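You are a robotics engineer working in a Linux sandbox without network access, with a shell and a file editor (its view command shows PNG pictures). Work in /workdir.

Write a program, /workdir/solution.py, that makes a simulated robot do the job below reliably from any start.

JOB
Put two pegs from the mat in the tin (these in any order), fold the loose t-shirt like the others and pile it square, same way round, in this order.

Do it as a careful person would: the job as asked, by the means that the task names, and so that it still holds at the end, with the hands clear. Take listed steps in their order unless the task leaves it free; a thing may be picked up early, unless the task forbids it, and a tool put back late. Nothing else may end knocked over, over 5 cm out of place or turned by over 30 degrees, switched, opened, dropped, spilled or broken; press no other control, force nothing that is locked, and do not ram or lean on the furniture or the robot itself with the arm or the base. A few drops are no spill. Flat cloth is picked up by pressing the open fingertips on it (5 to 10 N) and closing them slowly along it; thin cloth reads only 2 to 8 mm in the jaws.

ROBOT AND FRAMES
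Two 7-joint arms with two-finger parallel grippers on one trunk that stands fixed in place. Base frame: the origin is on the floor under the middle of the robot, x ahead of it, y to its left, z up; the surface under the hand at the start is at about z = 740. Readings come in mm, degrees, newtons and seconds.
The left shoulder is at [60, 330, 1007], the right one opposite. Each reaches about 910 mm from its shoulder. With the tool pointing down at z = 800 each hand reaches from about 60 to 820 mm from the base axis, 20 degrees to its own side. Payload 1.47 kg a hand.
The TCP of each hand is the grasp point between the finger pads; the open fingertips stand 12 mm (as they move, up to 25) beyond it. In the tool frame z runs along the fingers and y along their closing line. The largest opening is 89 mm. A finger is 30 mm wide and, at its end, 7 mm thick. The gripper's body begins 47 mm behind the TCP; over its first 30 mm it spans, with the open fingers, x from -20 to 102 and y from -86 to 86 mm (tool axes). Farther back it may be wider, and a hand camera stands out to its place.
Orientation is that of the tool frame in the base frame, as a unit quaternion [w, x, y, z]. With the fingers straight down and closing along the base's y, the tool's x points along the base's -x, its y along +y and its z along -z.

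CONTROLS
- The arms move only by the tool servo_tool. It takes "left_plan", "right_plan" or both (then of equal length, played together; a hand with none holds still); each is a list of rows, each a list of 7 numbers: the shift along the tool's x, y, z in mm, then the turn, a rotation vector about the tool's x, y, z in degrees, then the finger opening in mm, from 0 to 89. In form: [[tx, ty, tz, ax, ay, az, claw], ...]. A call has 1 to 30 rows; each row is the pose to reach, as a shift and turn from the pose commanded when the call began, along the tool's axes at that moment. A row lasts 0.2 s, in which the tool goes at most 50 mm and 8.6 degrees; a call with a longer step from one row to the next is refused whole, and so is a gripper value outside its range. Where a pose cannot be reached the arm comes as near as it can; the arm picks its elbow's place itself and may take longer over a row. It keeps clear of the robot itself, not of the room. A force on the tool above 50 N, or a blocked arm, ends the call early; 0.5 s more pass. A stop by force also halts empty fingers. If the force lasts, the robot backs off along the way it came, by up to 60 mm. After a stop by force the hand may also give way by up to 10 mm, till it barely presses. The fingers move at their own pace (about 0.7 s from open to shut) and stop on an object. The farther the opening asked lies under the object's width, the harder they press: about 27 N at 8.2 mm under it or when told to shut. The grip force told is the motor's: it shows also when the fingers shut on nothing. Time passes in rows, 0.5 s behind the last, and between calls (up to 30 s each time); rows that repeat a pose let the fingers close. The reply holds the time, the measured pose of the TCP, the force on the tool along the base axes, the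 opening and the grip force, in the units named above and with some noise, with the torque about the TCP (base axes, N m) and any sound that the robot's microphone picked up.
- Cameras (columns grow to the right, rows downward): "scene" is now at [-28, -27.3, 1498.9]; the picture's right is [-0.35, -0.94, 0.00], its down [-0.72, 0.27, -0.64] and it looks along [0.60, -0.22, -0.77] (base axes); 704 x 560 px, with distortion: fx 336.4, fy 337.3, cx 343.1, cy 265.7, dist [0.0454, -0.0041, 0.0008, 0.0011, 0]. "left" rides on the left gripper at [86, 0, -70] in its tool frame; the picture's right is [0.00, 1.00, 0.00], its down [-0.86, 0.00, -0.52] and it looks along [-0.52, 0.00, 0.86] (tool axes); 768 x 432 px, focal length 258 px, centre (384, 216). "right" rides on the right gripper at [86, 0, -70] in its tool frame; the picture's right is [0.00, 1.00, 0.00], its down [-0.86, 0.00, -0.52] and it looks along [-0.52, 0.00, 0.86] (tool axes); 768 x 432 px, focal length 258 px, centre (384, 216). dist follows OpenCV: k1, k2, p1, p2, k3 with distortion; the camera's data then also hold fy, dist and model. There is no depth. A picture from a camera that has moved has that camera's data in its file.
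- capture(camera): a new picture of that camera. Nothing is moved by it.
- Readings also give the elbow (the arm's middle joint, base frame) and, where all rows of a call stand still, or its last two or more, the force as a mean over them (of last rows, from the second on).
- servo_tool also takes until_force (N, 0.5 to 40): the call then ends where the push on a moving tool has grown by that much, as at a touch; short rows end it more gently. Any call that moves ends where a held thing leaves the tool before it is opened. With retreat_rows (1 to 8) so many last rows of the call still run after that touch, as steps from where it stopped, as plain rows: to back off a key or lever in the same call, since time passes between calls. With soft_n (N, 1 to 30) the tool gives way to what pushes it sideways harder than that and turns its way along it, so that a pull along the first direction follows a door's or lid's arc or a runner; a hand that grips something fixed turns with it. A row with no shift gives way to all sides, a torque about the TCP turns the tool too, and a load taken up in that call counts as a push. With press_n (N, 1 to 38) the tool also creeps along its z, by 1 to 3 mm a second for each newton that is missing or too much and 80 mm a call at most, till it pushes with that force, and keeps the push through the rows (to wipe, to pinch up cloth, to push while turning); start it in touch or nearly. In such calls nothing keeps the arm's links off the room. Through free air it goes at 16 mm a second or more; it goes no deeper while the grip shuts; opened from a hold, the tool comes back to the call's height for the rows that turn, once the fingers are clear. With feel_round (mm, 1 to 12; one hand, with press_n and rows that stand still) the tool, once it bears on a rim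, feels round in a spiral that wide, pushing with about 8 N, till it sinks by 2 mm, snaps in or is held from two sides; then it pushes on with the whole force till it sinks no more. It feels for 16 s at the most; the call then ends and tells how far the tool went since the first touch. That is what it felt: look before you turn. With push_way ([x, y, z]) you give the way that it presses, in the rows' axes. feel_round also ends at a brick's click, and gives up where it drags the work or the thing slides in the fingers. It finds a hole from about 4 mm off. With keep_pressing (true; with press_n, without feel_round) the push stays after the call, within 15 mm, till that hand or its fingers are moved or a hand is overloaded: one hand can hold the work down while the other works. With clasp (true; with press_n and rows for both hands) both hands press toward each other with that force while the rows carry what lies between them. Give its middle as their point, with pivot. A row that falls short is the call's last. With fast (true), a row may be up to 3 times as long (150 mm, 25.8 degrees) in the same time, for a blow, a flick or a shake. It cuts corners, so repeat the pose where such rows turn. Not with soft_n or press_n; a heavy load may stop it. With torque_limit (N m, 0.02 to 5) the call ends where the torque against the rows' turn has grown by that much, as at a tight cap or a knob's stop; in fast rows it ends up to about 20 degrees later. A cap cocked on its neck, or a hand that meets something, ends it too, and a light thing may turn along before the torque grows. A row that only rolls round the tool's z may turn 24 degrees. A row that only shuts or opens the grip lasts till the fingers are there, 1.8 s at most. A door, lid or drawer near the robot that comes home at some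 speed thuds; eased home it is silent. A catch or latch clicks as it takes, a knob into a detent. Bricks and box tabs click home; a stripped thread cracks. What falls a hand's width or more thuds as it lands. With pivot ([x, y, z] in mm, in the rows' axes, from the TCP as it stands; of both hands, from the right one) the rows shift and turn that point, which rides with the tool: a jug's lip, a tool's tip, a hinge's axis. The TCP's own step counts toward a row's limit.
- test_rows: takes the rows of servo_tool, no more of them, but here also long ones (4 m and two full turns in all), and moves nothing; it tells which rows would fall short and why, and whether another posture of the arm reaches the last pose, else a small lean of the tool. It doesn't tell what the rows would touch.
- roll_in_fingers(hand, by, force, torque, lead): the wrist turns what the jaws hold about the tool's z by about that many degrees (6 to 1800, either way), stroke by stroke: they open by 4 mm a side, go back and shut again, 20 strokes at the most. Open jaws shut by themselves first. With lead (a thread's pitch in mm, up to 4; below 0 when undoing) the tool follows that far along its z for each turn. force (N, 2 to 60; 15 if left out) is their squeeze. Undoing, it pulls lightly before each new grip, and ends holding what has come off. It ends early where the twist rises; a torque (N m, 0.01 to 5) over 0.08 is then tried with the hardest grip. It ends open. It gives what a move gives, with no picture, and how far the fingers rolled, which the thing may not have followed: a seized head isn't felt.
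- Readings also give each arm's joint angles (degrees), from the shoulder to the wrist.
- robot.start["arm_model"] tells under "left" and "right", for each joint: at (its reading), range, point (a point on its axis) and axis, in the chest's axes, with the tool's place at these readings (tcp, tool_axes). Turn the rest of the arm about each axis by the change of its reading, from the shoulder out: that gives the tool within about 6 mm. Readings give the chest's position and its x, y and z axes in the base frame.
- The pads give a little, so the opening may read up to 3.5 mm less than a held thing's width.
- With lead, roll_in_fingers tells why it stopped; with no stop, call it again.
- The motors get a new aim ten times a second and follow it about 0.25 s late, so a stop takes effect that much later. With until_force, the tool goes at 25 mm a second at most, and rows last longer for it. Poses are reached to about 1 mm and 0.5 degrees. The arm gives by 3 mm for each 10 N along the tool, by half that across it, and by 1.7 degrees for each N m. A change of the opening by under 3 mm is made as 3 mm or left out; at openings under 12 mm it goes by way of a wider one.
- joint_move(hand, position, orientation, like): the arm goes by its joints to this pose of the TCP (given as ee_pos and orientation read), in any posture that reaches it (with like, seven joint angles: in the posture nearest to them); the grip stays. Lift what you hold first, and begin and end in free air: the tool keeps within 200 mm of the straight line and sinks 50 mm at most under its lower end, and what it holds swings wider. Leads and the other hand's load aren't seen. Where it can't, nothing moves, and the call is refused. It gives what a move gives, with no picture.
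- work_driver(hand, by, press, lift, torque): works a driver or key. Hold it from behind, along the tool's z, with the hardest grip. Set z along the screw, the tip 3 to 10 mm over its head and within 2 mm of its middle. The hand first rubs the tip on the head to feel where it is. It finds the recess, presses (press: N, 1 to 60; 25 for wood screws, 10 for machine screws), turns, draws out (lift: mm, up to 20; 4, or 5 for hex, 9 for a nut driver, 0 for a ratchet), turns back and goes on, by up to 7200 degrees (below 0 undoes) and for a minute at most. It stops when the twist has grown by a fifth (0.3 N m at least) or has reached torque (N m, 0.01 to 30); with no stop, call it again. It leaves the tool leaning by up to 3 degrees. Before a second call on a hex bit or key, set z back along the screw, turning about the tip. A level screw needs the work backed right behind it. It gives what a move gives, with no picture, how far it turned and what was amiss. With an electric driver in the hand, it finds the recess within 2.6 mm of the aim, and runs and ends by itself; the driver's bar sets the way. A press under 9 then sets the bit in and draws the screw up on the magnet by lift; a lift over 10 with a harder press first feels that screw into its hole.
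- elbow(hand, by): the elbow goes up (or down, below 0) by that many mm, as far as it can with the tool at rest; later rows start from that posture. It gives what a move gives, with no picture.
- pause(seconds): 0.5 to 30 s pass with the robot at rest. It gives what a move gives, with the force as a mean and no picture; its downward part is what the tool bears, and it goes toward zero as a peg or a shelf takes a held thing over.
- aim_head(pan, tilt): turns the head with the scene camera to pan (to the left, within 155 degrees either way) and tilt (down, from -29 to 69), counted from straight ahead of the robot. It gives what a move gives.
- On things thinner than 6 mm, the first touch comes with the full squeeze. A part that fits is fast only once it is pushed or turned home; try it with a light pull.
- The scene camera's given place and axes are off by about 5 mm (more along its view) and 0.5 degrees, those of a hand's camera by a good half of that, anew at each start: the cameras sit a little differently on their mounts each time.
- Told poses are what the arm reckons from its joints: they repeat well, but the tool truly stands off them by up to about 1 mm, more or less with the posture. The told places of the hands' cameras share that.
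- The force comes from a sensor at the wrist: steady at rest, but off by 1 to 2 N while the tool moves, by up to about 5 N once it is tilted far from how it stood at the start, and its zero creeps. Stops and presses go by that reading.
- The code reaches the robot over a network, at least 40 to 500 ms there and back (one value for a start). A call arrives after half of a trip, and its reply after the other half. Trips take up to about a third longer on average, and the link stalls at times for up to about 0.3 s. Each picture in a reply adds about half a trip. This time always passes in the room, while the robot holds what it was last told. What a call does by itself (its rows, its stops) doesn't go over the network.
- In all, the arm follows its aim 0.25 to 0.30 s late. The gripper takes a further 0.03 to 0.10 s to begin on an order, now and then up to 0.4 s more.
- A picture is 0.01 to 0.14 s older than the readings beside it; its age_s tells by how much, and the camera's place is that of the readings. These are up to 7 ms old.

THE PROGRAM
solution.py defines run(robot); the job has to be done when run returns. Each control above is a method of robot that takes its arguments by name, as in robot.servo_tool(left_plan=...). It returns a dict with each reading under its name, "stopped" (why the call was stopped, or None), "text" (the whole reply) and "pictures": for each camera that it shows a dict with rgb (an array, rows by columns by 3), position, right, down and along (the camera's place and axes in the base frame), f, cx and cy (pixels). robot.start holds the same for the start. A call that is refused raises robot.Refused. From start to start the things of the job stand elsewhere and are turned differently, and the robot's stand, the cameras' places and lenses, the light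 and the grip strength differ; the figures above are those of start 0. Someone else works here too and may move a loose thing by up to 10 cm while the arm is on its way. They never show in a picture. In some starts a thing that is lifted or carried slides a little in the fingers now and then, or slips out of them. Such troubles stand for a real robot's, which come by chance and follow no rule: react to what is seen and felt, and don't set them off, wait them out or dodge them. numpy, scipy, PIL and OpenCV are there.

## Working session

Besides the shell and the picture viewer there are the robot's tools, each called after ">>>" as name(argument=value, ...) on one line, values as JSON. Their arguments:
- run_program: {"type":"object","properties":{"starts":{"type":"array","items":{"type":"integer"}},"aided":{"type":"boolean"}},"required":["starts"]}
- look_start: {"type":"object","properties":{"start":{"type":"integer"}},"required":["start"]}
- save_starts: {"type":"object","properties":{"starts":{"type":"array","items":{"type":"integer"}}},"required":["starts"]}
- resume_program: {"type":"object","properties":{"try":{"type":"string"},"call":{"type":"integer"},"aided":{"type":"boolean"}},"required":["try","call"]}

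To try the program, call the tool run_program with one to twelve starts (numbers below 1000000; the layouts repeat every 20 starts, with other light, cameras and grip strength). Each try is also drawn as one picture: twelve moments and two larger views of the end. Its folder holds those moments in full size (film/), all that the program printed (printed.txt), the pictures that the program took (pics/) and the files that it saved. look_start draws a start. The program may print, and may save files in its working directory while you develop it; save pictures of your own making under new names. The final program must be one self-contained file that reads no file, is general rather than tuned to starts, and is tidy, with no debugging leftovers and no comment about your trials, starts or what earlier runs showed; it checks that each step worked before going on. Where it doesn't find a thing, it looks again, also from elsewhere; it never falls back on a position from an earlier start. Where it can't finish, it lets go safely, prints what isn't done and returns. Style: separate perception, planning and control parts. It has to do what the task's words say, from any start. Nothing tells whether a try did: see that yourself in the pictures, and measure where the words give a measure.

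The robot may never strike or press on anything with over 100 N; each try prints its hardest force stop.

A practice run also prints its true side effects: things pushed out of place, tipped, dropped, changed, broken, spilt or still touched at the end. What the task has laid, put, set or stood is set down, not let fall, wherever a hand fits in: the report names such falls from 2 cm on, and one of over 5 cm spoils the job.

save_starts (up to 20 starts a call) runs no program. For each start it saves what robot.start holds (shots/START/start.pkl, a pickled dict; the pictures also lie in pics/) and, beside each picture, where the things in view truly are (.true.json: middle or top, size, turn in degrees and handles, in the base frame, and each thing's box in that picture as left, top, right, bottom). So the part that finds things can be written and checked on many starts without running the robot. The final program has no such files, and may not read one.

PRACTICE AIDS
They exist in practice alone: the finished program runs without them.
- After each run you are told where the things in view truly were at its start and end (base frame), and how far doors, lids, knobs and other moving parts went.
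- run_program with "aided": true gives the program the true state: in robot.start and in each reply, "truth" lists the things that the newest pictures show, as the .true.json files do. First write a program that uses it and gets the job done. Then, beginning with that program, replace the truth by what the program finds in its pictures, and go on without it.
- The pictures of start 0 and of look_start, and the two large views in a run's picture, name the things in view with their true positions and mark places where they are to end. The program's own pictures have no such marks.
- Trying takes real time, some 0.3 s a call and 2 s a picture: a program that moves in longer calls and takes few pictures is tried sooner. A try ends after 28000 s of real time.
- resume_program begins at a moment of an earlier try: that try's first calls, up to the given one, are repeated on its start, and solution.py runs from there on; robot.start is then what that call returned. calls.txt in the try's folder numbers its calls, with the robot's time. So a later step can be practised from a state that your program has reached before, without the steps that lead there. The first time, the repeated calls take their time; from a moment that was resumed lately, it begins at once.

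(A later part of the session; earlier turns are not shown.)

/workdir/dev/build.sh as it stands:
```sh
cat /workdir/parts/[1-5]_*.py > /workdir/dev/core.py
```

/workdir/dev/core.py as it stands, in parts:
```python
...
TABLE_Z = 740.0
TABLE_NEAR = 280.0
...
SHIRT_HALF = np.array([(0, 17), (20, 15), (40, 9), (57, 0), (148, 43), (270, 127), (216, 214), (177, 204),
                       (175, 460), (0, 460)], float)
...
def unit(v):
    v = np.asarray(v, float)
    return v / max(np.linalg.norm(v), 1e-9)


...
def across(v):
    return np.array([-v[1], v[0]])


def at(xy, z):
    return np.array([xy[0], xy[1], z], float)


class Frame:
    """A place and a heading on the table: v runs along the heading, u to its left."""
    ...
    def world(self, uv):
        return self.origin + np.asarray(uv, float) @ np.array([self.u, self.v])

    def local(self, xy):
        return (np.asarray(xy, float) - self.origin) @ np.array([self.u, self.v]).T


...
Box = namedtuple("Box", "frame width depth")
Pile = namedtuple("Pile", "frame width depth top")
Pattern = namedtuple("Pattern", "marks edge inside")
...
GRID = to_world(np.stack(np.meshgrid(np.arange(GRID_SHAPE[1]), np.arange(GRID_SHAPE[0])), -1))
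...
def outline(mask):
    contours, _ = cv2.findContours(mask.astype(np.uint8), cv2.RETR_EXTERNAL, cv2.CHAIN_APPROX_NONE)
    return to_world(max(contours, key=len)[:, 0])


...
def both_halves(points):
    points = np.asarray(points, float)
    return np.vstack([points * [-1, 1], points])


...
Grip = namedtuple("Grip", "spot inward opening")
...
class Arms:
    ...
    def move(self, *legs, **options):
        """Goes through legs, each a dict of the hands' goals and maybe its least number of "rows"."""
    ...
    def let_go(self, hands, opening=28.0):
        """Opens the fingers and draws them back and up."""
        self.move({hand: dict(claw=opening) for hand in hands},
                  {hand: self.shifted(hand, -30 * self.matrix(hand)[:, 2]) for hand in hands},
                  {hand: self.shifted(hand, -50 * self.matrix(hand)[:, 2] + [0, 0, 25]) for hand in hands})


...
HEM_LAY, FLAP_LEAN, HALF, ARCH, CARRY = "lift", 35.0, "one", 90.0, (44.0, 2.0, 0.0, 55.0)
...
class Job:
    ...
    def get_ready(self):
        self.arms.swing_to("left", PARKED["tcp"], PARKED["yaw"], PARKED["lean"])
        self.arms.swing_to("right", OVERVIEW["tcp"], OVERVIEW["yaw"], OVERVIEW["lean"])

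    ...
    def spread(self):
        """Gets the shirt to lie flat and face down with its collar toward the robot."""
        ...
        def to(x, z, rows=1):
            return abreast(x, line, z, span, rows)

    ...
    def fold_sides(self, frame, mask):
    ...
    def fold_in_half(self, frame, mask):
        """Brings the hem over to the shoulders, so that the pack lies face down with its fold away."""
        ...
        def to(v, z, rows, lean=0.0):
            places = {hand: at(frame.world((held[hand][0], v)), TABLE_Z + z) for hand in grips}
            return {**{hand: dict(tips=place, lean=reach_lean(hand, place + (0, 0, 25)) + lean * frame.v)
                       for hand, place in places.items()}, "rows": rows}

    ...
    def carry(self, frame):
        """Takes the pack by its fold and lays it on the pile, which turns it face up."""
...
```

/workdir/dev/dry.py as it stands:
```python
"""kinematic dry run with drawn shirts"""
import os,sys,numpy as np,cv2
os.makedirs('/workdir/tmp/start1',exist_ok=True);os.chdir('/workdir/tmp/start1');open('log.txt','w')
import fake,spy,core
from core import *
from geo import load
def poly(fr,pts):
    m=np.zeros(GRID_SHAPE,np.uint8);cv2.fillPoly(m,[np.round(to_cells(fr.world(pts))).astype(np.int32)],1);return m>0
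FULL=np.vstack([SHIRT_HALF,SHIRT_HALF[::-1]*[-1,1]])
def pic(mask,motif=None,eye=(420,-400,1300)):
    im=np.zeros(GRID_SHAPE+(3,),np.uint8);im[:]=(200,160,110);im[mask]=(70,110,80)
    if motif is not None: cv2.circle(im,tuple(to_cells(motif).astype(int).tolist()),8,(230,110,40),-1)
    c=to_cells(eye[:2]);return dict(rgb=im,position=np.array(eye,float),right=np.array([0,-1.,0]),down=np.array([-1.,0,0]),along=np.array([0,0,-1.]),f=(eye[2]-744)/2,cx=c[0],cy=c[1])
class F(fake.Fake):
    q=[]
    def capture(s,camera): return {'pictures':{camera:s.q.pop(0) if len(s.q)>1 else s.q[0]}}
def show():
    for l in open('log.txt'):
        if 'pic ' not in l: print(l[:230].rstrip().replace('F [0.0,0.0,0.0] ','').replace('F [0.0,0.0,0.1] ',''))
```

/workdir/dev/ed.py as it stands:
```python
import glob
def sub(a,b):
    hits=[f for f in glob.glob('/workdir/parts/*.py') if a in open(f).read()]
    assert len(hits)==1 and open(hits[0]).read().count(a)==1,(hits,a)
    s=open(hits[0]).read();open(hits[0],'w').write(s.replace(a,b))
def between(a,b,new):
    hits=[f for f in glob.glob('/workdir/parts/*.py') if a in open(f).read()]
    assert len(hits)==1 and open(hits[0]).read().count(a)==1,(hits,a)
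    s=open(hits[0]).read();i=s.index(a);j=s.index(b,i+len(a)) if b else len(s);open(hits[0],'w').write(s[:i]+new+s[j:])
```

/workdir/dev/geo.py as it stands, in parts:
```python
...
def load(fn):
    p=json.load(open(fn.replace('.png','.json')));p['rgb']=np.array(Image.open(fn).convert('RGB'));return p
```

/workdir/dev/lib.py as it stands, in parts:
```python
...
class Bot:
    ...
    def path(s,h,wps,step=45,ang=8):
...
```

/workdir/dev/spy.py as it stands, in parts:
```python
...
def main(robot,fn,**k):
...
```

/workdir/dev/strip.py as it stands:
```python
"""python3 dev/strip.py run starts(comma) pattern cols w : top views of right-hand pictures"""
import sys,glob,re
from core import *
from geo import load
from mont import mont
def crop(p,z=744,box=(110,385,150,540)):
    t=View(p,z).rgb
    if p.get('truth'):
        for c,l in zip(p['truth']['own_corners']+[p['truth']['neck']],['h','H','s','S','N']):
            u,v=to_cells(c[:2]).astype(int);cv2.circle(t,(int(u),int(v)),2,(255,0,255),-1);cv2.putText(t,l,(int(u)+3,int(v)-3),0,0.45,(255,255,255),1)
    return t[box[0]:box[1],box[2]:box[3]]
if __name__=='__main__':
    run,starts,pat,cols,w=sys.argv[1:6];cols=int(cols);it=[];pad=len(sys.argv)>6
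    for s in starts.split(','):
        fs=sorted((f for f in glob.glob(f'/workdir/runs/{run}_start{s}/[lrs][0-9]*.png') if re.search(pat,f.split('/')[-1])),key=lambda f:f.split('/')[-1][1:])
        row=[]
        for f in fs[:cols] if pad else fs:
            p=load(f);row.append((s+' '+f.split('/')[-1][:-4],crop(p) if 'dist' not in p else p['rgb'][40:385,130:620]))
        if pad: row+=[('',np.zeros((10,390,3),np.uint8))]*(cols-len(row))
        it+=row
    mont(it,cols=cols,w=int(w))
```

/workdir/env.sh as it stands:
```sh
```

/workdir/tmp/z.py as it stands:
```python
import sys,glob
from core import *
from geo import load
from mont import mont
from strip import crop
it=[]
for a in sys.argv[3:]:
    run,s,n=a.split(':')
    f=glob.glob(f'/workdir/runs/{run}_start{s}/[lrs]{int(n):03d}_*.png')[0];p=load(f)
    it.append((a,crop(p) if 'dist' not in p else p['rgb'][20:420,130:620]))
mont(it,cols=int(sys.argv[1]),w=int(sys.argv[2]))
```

View /workdir/pics/t.jpg

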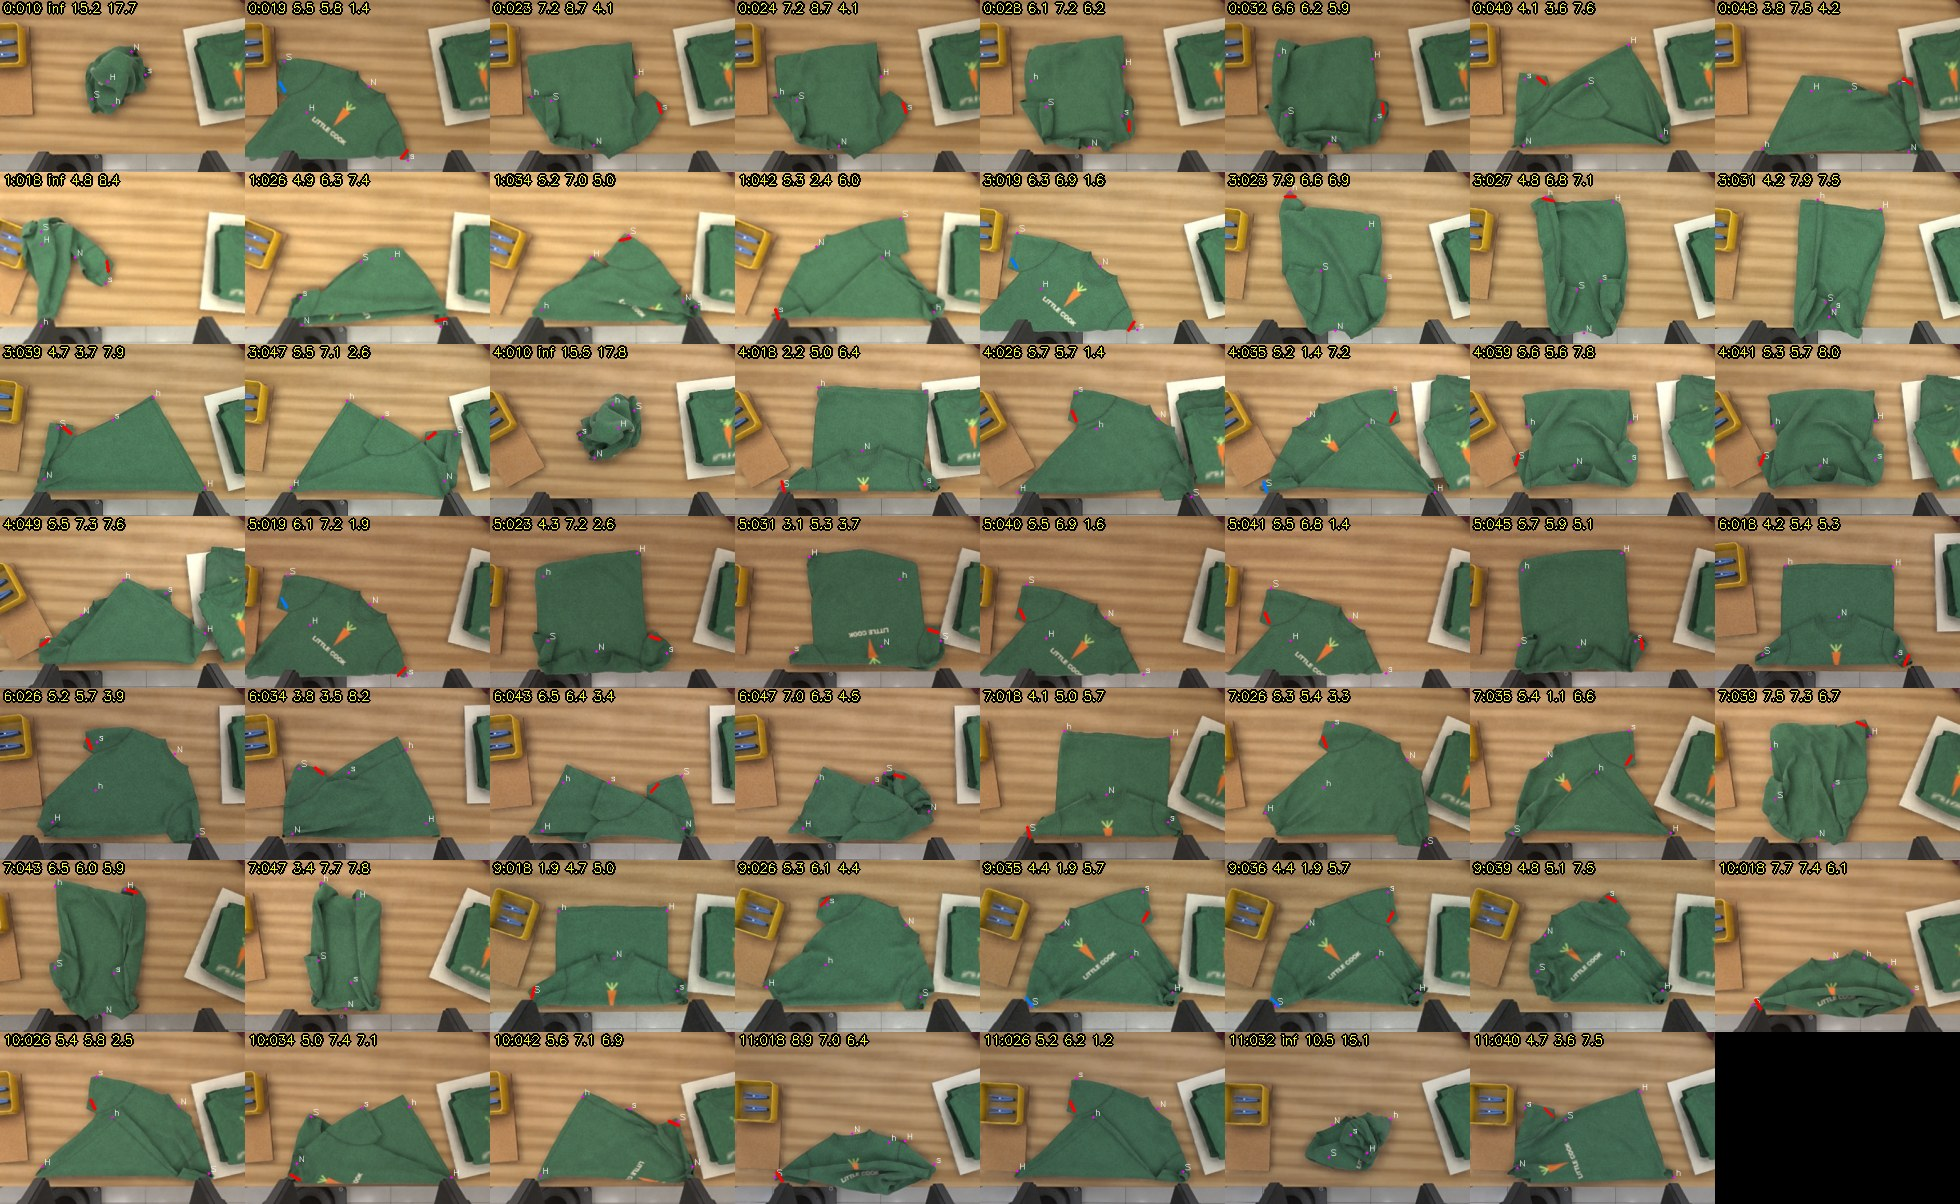

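```bash
cd /workdir; . ./env.sh; python3 - <<'E'
from ed import sub
sub('frame.world([(-170 * seen, 100)]))[0] > 0','frame.world([(-125 * seen, 80)]))[0] > 0')
sub('HEM = Pattern(both_halves(SHIRT_HALF[8:9]), ','HEM = Pattern(np.array([(176.0, 380.0), (-100.0, 460.0)]), ')
sub('''    edge = outline(mask)
    u, v = frame.local(edge).T
''','''    edge = outline(mask & (GRID[..., 0] > TABLE_NEAR + 15))
    u, v = frame.local(edge).T
''')
sub("hem.error < 3.5","hem.error < 3.3")
sub('''            if posture is None:
''','''            if posture is None or grip.spot[0] < TABLE_NEAR + 5:
''')
E
sh dev/build.sh; cat > tmp/d1.py <<'E'
from dry import *
import sys
def exp(sp,core):
    r=sp.r;job=core.Job(sp);job.get_ready();job.pile=Pile(Frame((561,-826),PA),210,234,785);job.tin=Box(Frame((570,TY),0),122,122)
    core.HEM_LAY,core.HALF,core.CARRY=V
    fl=Frame((275,-335),1)
    a=FULL.copy();a[:,0]=np.minimum(a[:,0],104);b=a.copy();b[:,0]=np.maximum(b[:,0],-104);c=b.copy();c[:,1]=np.minimum(c[:,1],240)
    s1=FULL.copy();s1[(s1[:,1]<250)&(s1[:,0]>104),0]=104;s3=a.copy();s3[(s3[:,1]<250)&(s3[:,0]<-104),0]=-104
    R='/workdir/runs/007_start'
    r.q=[load(R+'3/r019_spread.png'),load(R+'7/r018_spread.png'),pic(poly(fl,FULL)),pic(poly(fl,s1)),pic(poly(fl,a)),pic(poly(fl,s3)),pic(poly(fl,b)),pic(poly(fl,c))]
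    flat=job.spread();job.carry(job.fold_in_half(*job.fold_sides(*flat)))
PA,TY,V=[(20,-30,('peel','two',(44,2,60,65))),(-20,-110,('edge','one',(44,2,0,55)))][int(sys.argv[1])]
spy.main(F(1),exp,scene=False);show()
E
python3 tmp/d1.py 0 | cut -c1-210; python3 tmp/d1.py 1 | grep -E "reach|PRINT|Trace|Error|carry|hem" | cut -c1-210
```

```text
^^^^^^^^^^^^^^^^^^^^^^^^^^^^^^^^^^^^^^^^^^^^^^^^^^^^^^^^^^
  File "/workdir/dev/core.py", line 570, in move
    raise Mishap(stopped or "a pose was out of reach")
core.Mishap: a pose was out of reach

[0|0.0|c1] joint l [400,90,1000] gap 88.8 q [35,-11,0,124,0,68,-10];
[0|0.0|c2] joint r [380,-400,1200] gap 88.8 q [-13,-49,-3,129,6,70,-16];
[0|1.3|c3] spread.look_at_shirt 3 fast l [400,90,1000] gap 89.0 q [35,-11,0,124,0,68,-10]; r [380,-400,1200] gap 89.0 q [-13,-49,-3,129,6,70,-16];
[0|1.3|c4]   = find_part (F(729,-300,-178.6),5.4)
[0|1.3|c4]   = find_part (F(166,-229,-7.1),6.9)
[0|1.3|c4]   = find_part (F(495,-392,138.5),1.6)
[0|1.3|c4]   = find_motif [384.4, -296.3]
[0|1.3|c4]   = is_face_up True
[0|1.3|c4]   = sleeve_grips {right:([298.2, -473.1],[-1.0, 0.1],34),left:([488.3, -109.6],[0.9, 0.5],34)}
[1|3.4|c5] spread.pinch 7 fast l [488,-110,841] gap 34.0 q [43,35,3,89,-2,56,-16]; r [298,-473,841] gap 34.0 q [-43,-27,14,165,9,42,60];
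[1|4.7|c6] spread.pinch 3 l [488,-110,771] gap 34.0 q [44,41,2,91,-2,47,-16]; r [298,-473,771] gap 34.0 q [-40,-10,11,168,5,22,63];
[1|6.8|c7] spread.pinch 7 press_n r [297,-473,771] gap 3 q [-34,-10,4,168,2,22,65];
[1|8.9|c8] spread.pinch 7 press_n l [490,-109,771] gap 3 q [45,41,1,91,-1,47,-17];
[1|8.9|c8]   = lay_line -325.0
[1|11.6|c9] spread.lay_stretched 10 l [476,-115,1154] gap 3 q [47,21,0,62,0,85,-16]; r [480,-531,1155] gap 3 q [-29,0,4,86,0,94,72];
[1|15.5|c10] spread.lay_stretched 16 until_force l [480,-35,1155] gap 3 q [41,22,-1,56,0,101,-22]; r [480,-615,1155] gap 3 q [-33,9,-1,74,0,96,63];
[1|15.5|c10]   = lay_line -325.0
[1|20.0|c11] spread.lay_stretched 19 l [330,-43,783] gap 3 q [51,16,3,131,-2,33,-8]; r [330,-608,783] gap 3 q [-41,5,-5,146,1,28,51];
[1|21.3|c12] lay_stretched.let_go 3 l [330,-43,858] gap 28.0 q [52,7,3,128,0,45,-9]; r [330,-608,858] gap 28.0 q [-43,-6,-3,143,0,43,52];
[1|23.6|c13] spread.look_at_shirt 8 fast l [400,90,1000] gap 89.0 q [40,-11,-4,124,-1,68,-9]; r [380,-400,1200] gap 89.0 q [-15,-49,-2,129,8,70,-17];
[1|23.6|c14]   = find_part (F(172,-401,-4.0),2.0)
[1|25.3|c15] lay_by_hem.pinch 5 fast l [621,-269,845] gap 28.0 q [46,59,1,65,3,18,-5]; r [603,-589,841] gap 28.0 q [-18,33,-9,93,6,54,-70];
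[1|26.6|c16] lay_by_hem.pinch 3 l [621,-269,775] gap 28.0 q [46,67,1,62,4,12,-6]; r [603,-589,771] gap 28.0 q [-21,39,-6,95,5,46,-70];
[1|28.7|c17] lay_by_hem.pinch 7 press_n l [610,-278,775] gap 3 q [48,67,0,62,4,12,-4];
[1|30.8|c18] lay_by_hem.pinch 7 press_n r [594,-578,771] gap 3 q [-23,37,-3,99,2,44,-67];
[1|30.8|c18]   = lay_line -325.0
[1|30.8|c18]   = left_reach 750.0
[1|34.5|c19] spread.lay_by_hem 15 l [235,-178,1110] gap 3 q [69,13,2,77,0,90,22]; r [235,-472,1110] gap 3 q [-29,-48,-5,132,-4,97,-74];
[1|38.8|c20] spread.lay_by_hem 18 l [737,-168,787] gap 3 q [37,71,0,54,0,13,-13]; r [749,-472,793] gap 3 q [-12,57,1,60,-1,60,-52];
[1|40.1|c21] lay_by_hem.let_go 3 l [710,-148,849] gap 28.0 q [37,54,0,74,0,9,-13]; r [746,-471,868] gap 28.0 q [-12,52,1,57,-1,68,-52];
[1|42.0|c22] spread.look_at_shirt 6 fast l [400,90,1000] gap 89.0 q [36,-11,-1,124,0,68,-10]; r [380,-400,1200] gap 89.0 q [-17,-49,-1,129,9,70,-18];
[1|42.0|c23]   = find_part (F(275,-334,1.0),0.7)
[1|42.0|c23]   = find_motif None
[1|42.0|c23]   = next_flap (([407.0, -78.9],[0.0, -1.0],26.0),137.2)
[1|43.7|c24] fold_in.pinch 5 fast r [407,-79,841] gap 26.0 q [-4,4,40,136,-4,41,38];
[1|45.0|c25] fold_in.pinch 3 r [407,-79,771] gap 26.0 q [12,15,23,137,-12,30,43];
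[1|47.1|c26] fold_in.pinch 7 press_n r [407,-92,771] gap 3 q [25,12,9,139,-4,29,36];
[1|49.8|c27] fold_sides.fold_in 10 r [413,-380,780] gap 3 q [-5,13,-19,139,44,56,-60];
[1|51.1|c28] fold_in.let_go 3 r [413,-409,846] gap 22.0 q [-14,4,-15,136,34,64,-53];
[1|52.8|c29] fold_sides.look_at_shirt 5 fast l [400,90,1000] gap 89.0 q [36,-11,0,124,0,68,-10]; r [380,-400,1200] gap 89.0 q [-21,-49,1,129,12,71,-21];
[1|52.8|c30]   = next_flap (([707.9, -173.0],[0.0, -1.0],26.0),37.9)
[1|54.5|c31] fold_in.pinch 5 fast r [708,-173,841] gap 26.0 q [1,48,19,69,-16,65,20];
[1|55.8|c32] fold_in.pinch 3 r [708,-173,771] gap 26.0 q [6,53,12,72,-12,57,18];
[1|57.9|c33] fold_in.pinch 7 press_n r [708,-186,771] gap 3 q [9,52,5,73,-5,56,14];
[2|60.2|c34] fold_sides.fold_in 8 r [710,-276,780] gap 3 q [-15,54,14,74,27,61,-22];
[2|61.5|c35] fold_in.let_go 3 r [710,-305,846] gap 22.0 q [-15,48,9,71,30,70,-22];
[2|63.4|c36] fold_sides.look_at_shirt 6 fast l [400,90,1000] gap 89.0 q [35,-11,0,124,0,68,-10]; r [380,-400,1200] gap 89.0 q [-19,-49,0,129,10,70,-19];
[2|63.4|c37]   = next_flap (([414.2, -584.9],[-0.0, 1.0],26.0),134.8)
[2|64.9|c38] fold_in.pinch 4 fast r [414,-585,841] gap 26.0 q [-27,5,-9,134,1,41,-38];
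[2|66.2|c39] fold_in.pinch 3 r [414,-585,771] gap 26.0 q [-30,14,-5,136,3,30,-39];
[2|68.3|c40] fold_in.pinch 7 press_n r [414,-572,771] gap 3 q [-32,13,-2,138,1,29,-36];
[2|71.0|c41] fold_sides.fold_in 10 r [409,-288,780] gap 3 q [2,11,22,141,-47,54,59];
[2|72.3|c42] fold_in.let_go 3 r [408,-259,846] gap 22.0 q [12,2,17,138,-36,63,51];
[2|74.0|c43] fold_sides.look_at_shirt 5 fast l [400,90,1000] gap 89.0 q [35,-11,0,124,0,68,-10]; r [380,-400,1200] gap 89.0 q [12,-52,-15,129,-12,71,0];
[2|74.0|c44]   = next_flap (([713.8, -483.2],[-0.0, 1.0],26.0),44.1)
[2|75.7|c45] fold_in.pinch 5 fast r [714,-483,841] gap 26.0 q [-2,49,-18,67,15,66,-22];
[2|77.0|c46] fold_in.pinch 3 r [714,-483,771] gap 26.0 q [-6,54,-11,70,11,57,-20];
[2|79.1|c47] fold_in.pinch 7 press_n r [714,-470,771] gap 3 q [-9,53,-5,71,5,56,-16];
[2|81.4|c48] fold_sides.fold_in 8 r [711,-368,780] gap 3 q [17,53,-14,75,-27,60,22];
[2|82.7|c49] fold_in.let_go 3 r [711,-339,846] gap 22.0 q [16,48,-9,72,-30,69,22];
[2|84.6|c50] fold_sides.look_at_shirt 6 fast l [400,90,1000] gap 89.0 q [35,-11,0,124,0,68,-10]; r [380,-400,1200] gap 89.0 q [6,-51,-12,129,-8,70,-4];
[2|84.6|c51]   = next_flap None
[2|86.5|c52] fold_in_half.pinch 6 fast r [717,-326,841] gap 30.0 q [1,44,-1,74,1,62,89];
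[2|87.8|c53] fold_in_half.pinch 3 r [717,-326,771] gap 30.0 q [1,50,-1,76,1,54,89];
[2|89.9|c54] fold_in_half.pinch 7 press_n r [702,-326,771] gap 3 q [1,47,0,82,0,52,89];
[2|93.6|c55] fold_in_half 15 r [317,-335,786] gap 3 q [-173,-114,-112,179,-38,176,-19];  right out of reach 136 at [ 340. -334.  809.] right out of reach 219 at [ 317. -335.  786.]
[2|93.6|c55] Traceback (most recent call last):
  File "/workdir/dev/spy.py", line 62, in main
    try: fn(spy,core)
         ~~^^^^^^^^^^
  File "/workdir/tmp/d1.py", line 11, in exp
    flat=job.spread();job.carry(job.fold_in_half(*job.fold_sides(*flat)))
                                ~~~~~~~~~~~~~~~~^^^^^^^^^^^^^^^^^^^^^^^^
  File "/workdir/dev/core.py", line 913, in fold_in_half
    arms.move(to(start - ARCH * 0.8, ARCH, 4), to((start + end) / 2, ARCH + 10, 4), to(end + ARCH * 0.7, ARCH, 4, 15), to(end, 26, 3, 35))
    ~~~~~~~~~^^^^^^^^^^^^^^^^^^^^^^^^^^^^^^^^^^^^^^^^^^^^^^^^^^^^^^^^^^^^^^^^^^^^^^^^^^^^^^^^^^^^^^^^^^^^^^^^^^^^^^^^^^^^^^^^^^^^^^^^^^^^^
  File "/workdir/dev/core.py", line 570, in move
    raise Mishap(stopped or "a pose was out of reach")
core.Mishap: a pose was out of reach

[2|93.6|c55] END
    raise Mishap(stopped or "a pose was out of reach")
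core.Mishap: a pose was out of reach
[1|25.5|c15] lay_by_hem.pinch 5 fast l [621,-269,845] gap 28.0 q [47,59,0,65,4,18,-5]; r [603,-589,841] gap 28.0 q [-20,33,-6,93,4,54,-69];
[1|26.8|c16] lay_by_hem.pinch 3 l [621,-269,775] gap 28.0 q [47,67,1,62,4,12,-6]; r [603,-589,771] gap 28.0 q [-22,39,-4,95,4,46,-69];
[1|28.9|c17] lay_by_hem.pinch 7 press_n l [610,-278,775] gap 3 q [48,67,0,62,4,12,-4];
[1|31.0|c18] lay_by_hem.pinch 7 press_n r [594,-578,771] gap 3 q [-23,37,-2,99,2,44,-67];
[1|31.0|c18]   = left_reach 700.0
[1|35.1|c19] spread.lay_by_hem 17 l [232,-229,1258] gap 3 q [71,11,2,63,-1,82,24]; r [235,-533,1260] gap 3 q [-37,-27,-7,92,-4,115,-85];
[1|40.0|c20] spread.lay_by_hem 21 l [687,-228,787] gap 3 q [42,71,0,55,0,13,-7]; r [700,-533,793] gap 3 q [-19,51,2,70,-2,59,-58];
[1|41.3|c21] lay_by_hem.let_go 3 l [662,-206,849] gap 28.0 q [42,54,0,74,0,9,-7]; r [700,-533,868] gap 28.0 q [-18,46,1,65,-1,68,-58];
[2|94.8|c55] fold_in_half 15 r [317,-335,786] gap 3 q [-173,-114,-112,179,-38,176,-19];  right out of reach 136 at [ 340. -334.  809.] right out of reach 219 at [ 317. -335.  786.]
[2|94.8|c55] Traceback (most recent call last):
    flat=job.spread();job.carry(job.fold_in_half(*job.fold_sides(*flat)))
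    raise Mishap(stopped or "a pose was out of reach")
core.Mishap: a pose was out of reach
```

```bash
cd /workdir; . ./env.sh; python3 - <<'E'
from ed import sub,between
between("        def to(v, z, rows, lean=0.0):","        arms.let_go(list(grips), 24)",'''        def to(v, z, rows):
            return {**{hand: dict(tips=at(frame.world((held[hand][0], v)), TABLE_Z + z)) for hand in grips}, "rows": rows}

        arms.move(to(start - ARCH * 0.8, ARCH, 4), to((start + end) / 2, ARCH + 10, 4), to(end + ARCH * 0.7, ARCH, 4), to(end, 26, 3))
''')
E
sh dev/build.sh; python3 tmp/d1.py 0 | grep -E "reach|PRINT|Trace|Error|carry|half" | cut -c1-210; python3 tmp/d1.py 1 | grep -E "reach|PRINT|Trace|Error|carry|half" | cut -c1-210
```

```text
    raise Mishap(stopped or "a pose was out of reach")
core.Mishap: a pose was out of reach
[1|30.8|c18]   = left_reach 750.0
[2|86.5|c52] fold_in_half.pinch 6 fast r [717,-326,841] gap 30.0 q [1,44,-1,74,1,62,89];
[2|87.8|c53] fold_in_half.pinch 3 r [717,-326,771] gap 30.0 q [1,50,-1,76,1,54,89];
[2|89.9|c54] fold_in_half.pinch 7 press_n r [702,-326,771] gap 3 q [1,47,0,82,0,52,89];
[2|93.6|c55] fold_in_half 15 r [331,-334,791] gap 3 q [-1,-17,0,169,0,28,88];
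[2|94.9|c56] fold_in_half.let_go 3 r [331,-334,866] gap 24.0 q [-1,-32,0,164,0,48,88];
[2|97.0|c57] carry.look_at_shirt 7 fast l [400,90,1000] gap 89.0 q [35,-11,0,124,0,68,-10]; r [380,-400,1200] gap 89.0 q [16,-53,-17,129,-15,72,3];
[2|98.9|c59] carry.pinch 6 fast r [488,-332,851] gap 44.0 q [-3,2,2,135,0,43,89];
[2|100.2|c60] carry.pinch 3 r [488,-332,781] gap 44.0 q [-2,12,1,138,-1,31,89];
[2|102.3|c61] carry.pinch 7 press_n r [466,-333,781] gap 3 q [-1,9,1,142,0,29,89];
[2|104.0|c62] carry 5 r [397,-333,876] gap 3 q [0,-34,-1,177,2,7,86];
[2|105.7|c63] carry 5 r [331,-334,1033] gap 3 q [-13,-114,18,179,36,53,70];  right out of reach 35 at [ 384. -334.  907.] right out of reach 87 at [ 370. -334.  938.] right out of reach 127 at [ 357. -334.  970
[2|105.7|c63] Traceback (most recent call last):
    flat=job.spread();job.carry(job.fold_in_half(*job.fold_sides(*flat)))
  File "/workdir/dev/core.py", line 934, in carry
    raise Mishap(stopped or "a pose was out of reach")
core.Mishap: a pose was out of reach
[1|31.0|c18]   = left_reach 700.0
[2|87.7|c52] fold_in_half.pinch 6 fast r [717,-326,841] gap 30.0 q [1,44,-1,74,1,62,89];
[2|89.0|c53] fold_in_half.pinch 3 r [717,-326,771] gap 30.0 q [1,50,-1,76,1,54,89];
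[2|91.1|c54] fold_in_half.pinch 7 press_n r [702,-326,771] gap 3 q [1,47,0,82,0,52,89];
[2|94.8|c55] fold_in_half 15 r [331,-334,791] gap 3 q [-1,-17,0,169,0,28,88];
[2|96.1|c56] fold_in_half.let_go 3 r [331,-334,866] gap 24.0 q [-1,-32,0,164,0,48,88];
[2|98.2|c57] carry.look_at_shirt 7 fast l [400,90,1000] gap 89.0 q [35,-11,0,124,0,68,-10]; r [380,-400,1200] gap 89.0 q [16,-53,-17,129,-15,72,3];
[2|100.1|c59] carry.pinch 6 fast r [488,-332,851] gap 44.0 q [-3,2,2,135,0,43,89];
[2|101.4|c60] carry.pinch 3 r [488,-332,781] gap 44.0 q [-2,12,1,138,-1,31,89];
[2|103.5|c61] carry.pinch 7 press_n r [466,-333,781] gap 3 q [-1,9,1,142,0,29,89];
[2|105.2|c62] carry 5 r [409,-333,879] gap 3 q [-1,-16,0,149,0,47,89];
[2|106.9|c63] carry 5 r [352,-334,1045] gap 3 q [-1,-37,0,137,0,80,88];
[2|110.8|c64] carry 16 r [669,-865,1029] gap 3 q [-43,47,-3,56,28,41,51];
[2|112.9|c65] carry 7 r [545,-820,885] gap 3 q [-79,38,41,102,89,5,-32];
[2|114.6|c66] carry 5 r [473,-794,815] gap 3 q [-68,30,17,114,115,23,-55];
[2|115.9|c67] carry.let_go 3 r [435,-780,869] gap 40.0 q [-66,17,11,124,108,28,-45];
[2|118.2|c68] carry 8 fast r [483,-826,1056] gap 89.0 q [-59,21,2,83,29,61,-68];
```

```bash
cd /workdir; . ./env.sh; python3 - <<'E'
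from ed import sub,between
sub("TABLE_Z + 0.6 * rest, 5, 0.5 * hang_lean))","TABLE_Z + 0.6 * rest, 5, 0))")
sub("top + rest + 45, 5, hang_lean))","top + rest + 45, 5, 0))")
E
sh dev/build.sh; python3 tmp/d1.py 0 | grep -E "reach|PRINT|Trace|Error|carry" | tail -6| cut -c1-210
cat > solution.py <<'E'
import sys
C=[(44,2,0,55),(44,-12,0,55),(70,2,0,55),(44,2,60,65),(30,-8,60,65),(44,-12,0,20)]
V=[(['peel','lift','edge'][i%3],[35,60,0,35][i%4],['one','two'][i//2%2],[50,110][i//3%2],C[i//2]) for i in range(12)]
def exp(spy,core):
    import numpy as np
    core.HEM_LAY,core.FLAP_LEAN,core.HALF,core.ARCH,core.CARRY=V[spy.id%12];spy.log(V[spy.id%12])
    job=core.Job(spy);orig=job.first_grip;n=[0]
    def first(mask):
        n[0]+=1
        if n[0]>1: return orig(mask)
        p=np.array(spy.truth['own_corners'][2][:2]);d=core.unit(np.array(spy.truth['centre'][:2])-p)
        return core.Grip(p,core.across(d),25.)
    job.first_grip=first
    job.run()
def run(robot):
    sys.path.insert(0,'/workdir/dev')
    import spy
    spy.main(robot,exp,limit=3200)
E
```

```text
[5|105.7|c63] carry 5 r [352,-334,1045] gap 3 q [-1,-37,0,137,0,80,88];
[5|109.6|c64] carry 16 r [665,-788,1023] gap 3 q [-48,46,-5,61,67,67,-6];
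[5|111.7|c65] carry 7 r [542,-833,881] gap 3 q [-62,49,-1,77,74,70,-32];
[5|113.4|c66] carry 5 r [471,-859,812] gap 3 q [-69,56,-2,76,72,74,-39];
[5|114.7|c67] carry.let_go 3 r [428,-874,858] gap 40.0 q [-73,51,-3,77,69,79,-37];
[5|116.8|c68] carry 7 fast r [483,-826,1056] gap 89.0 q [-55,21,-3,83,31,62,-69];
```

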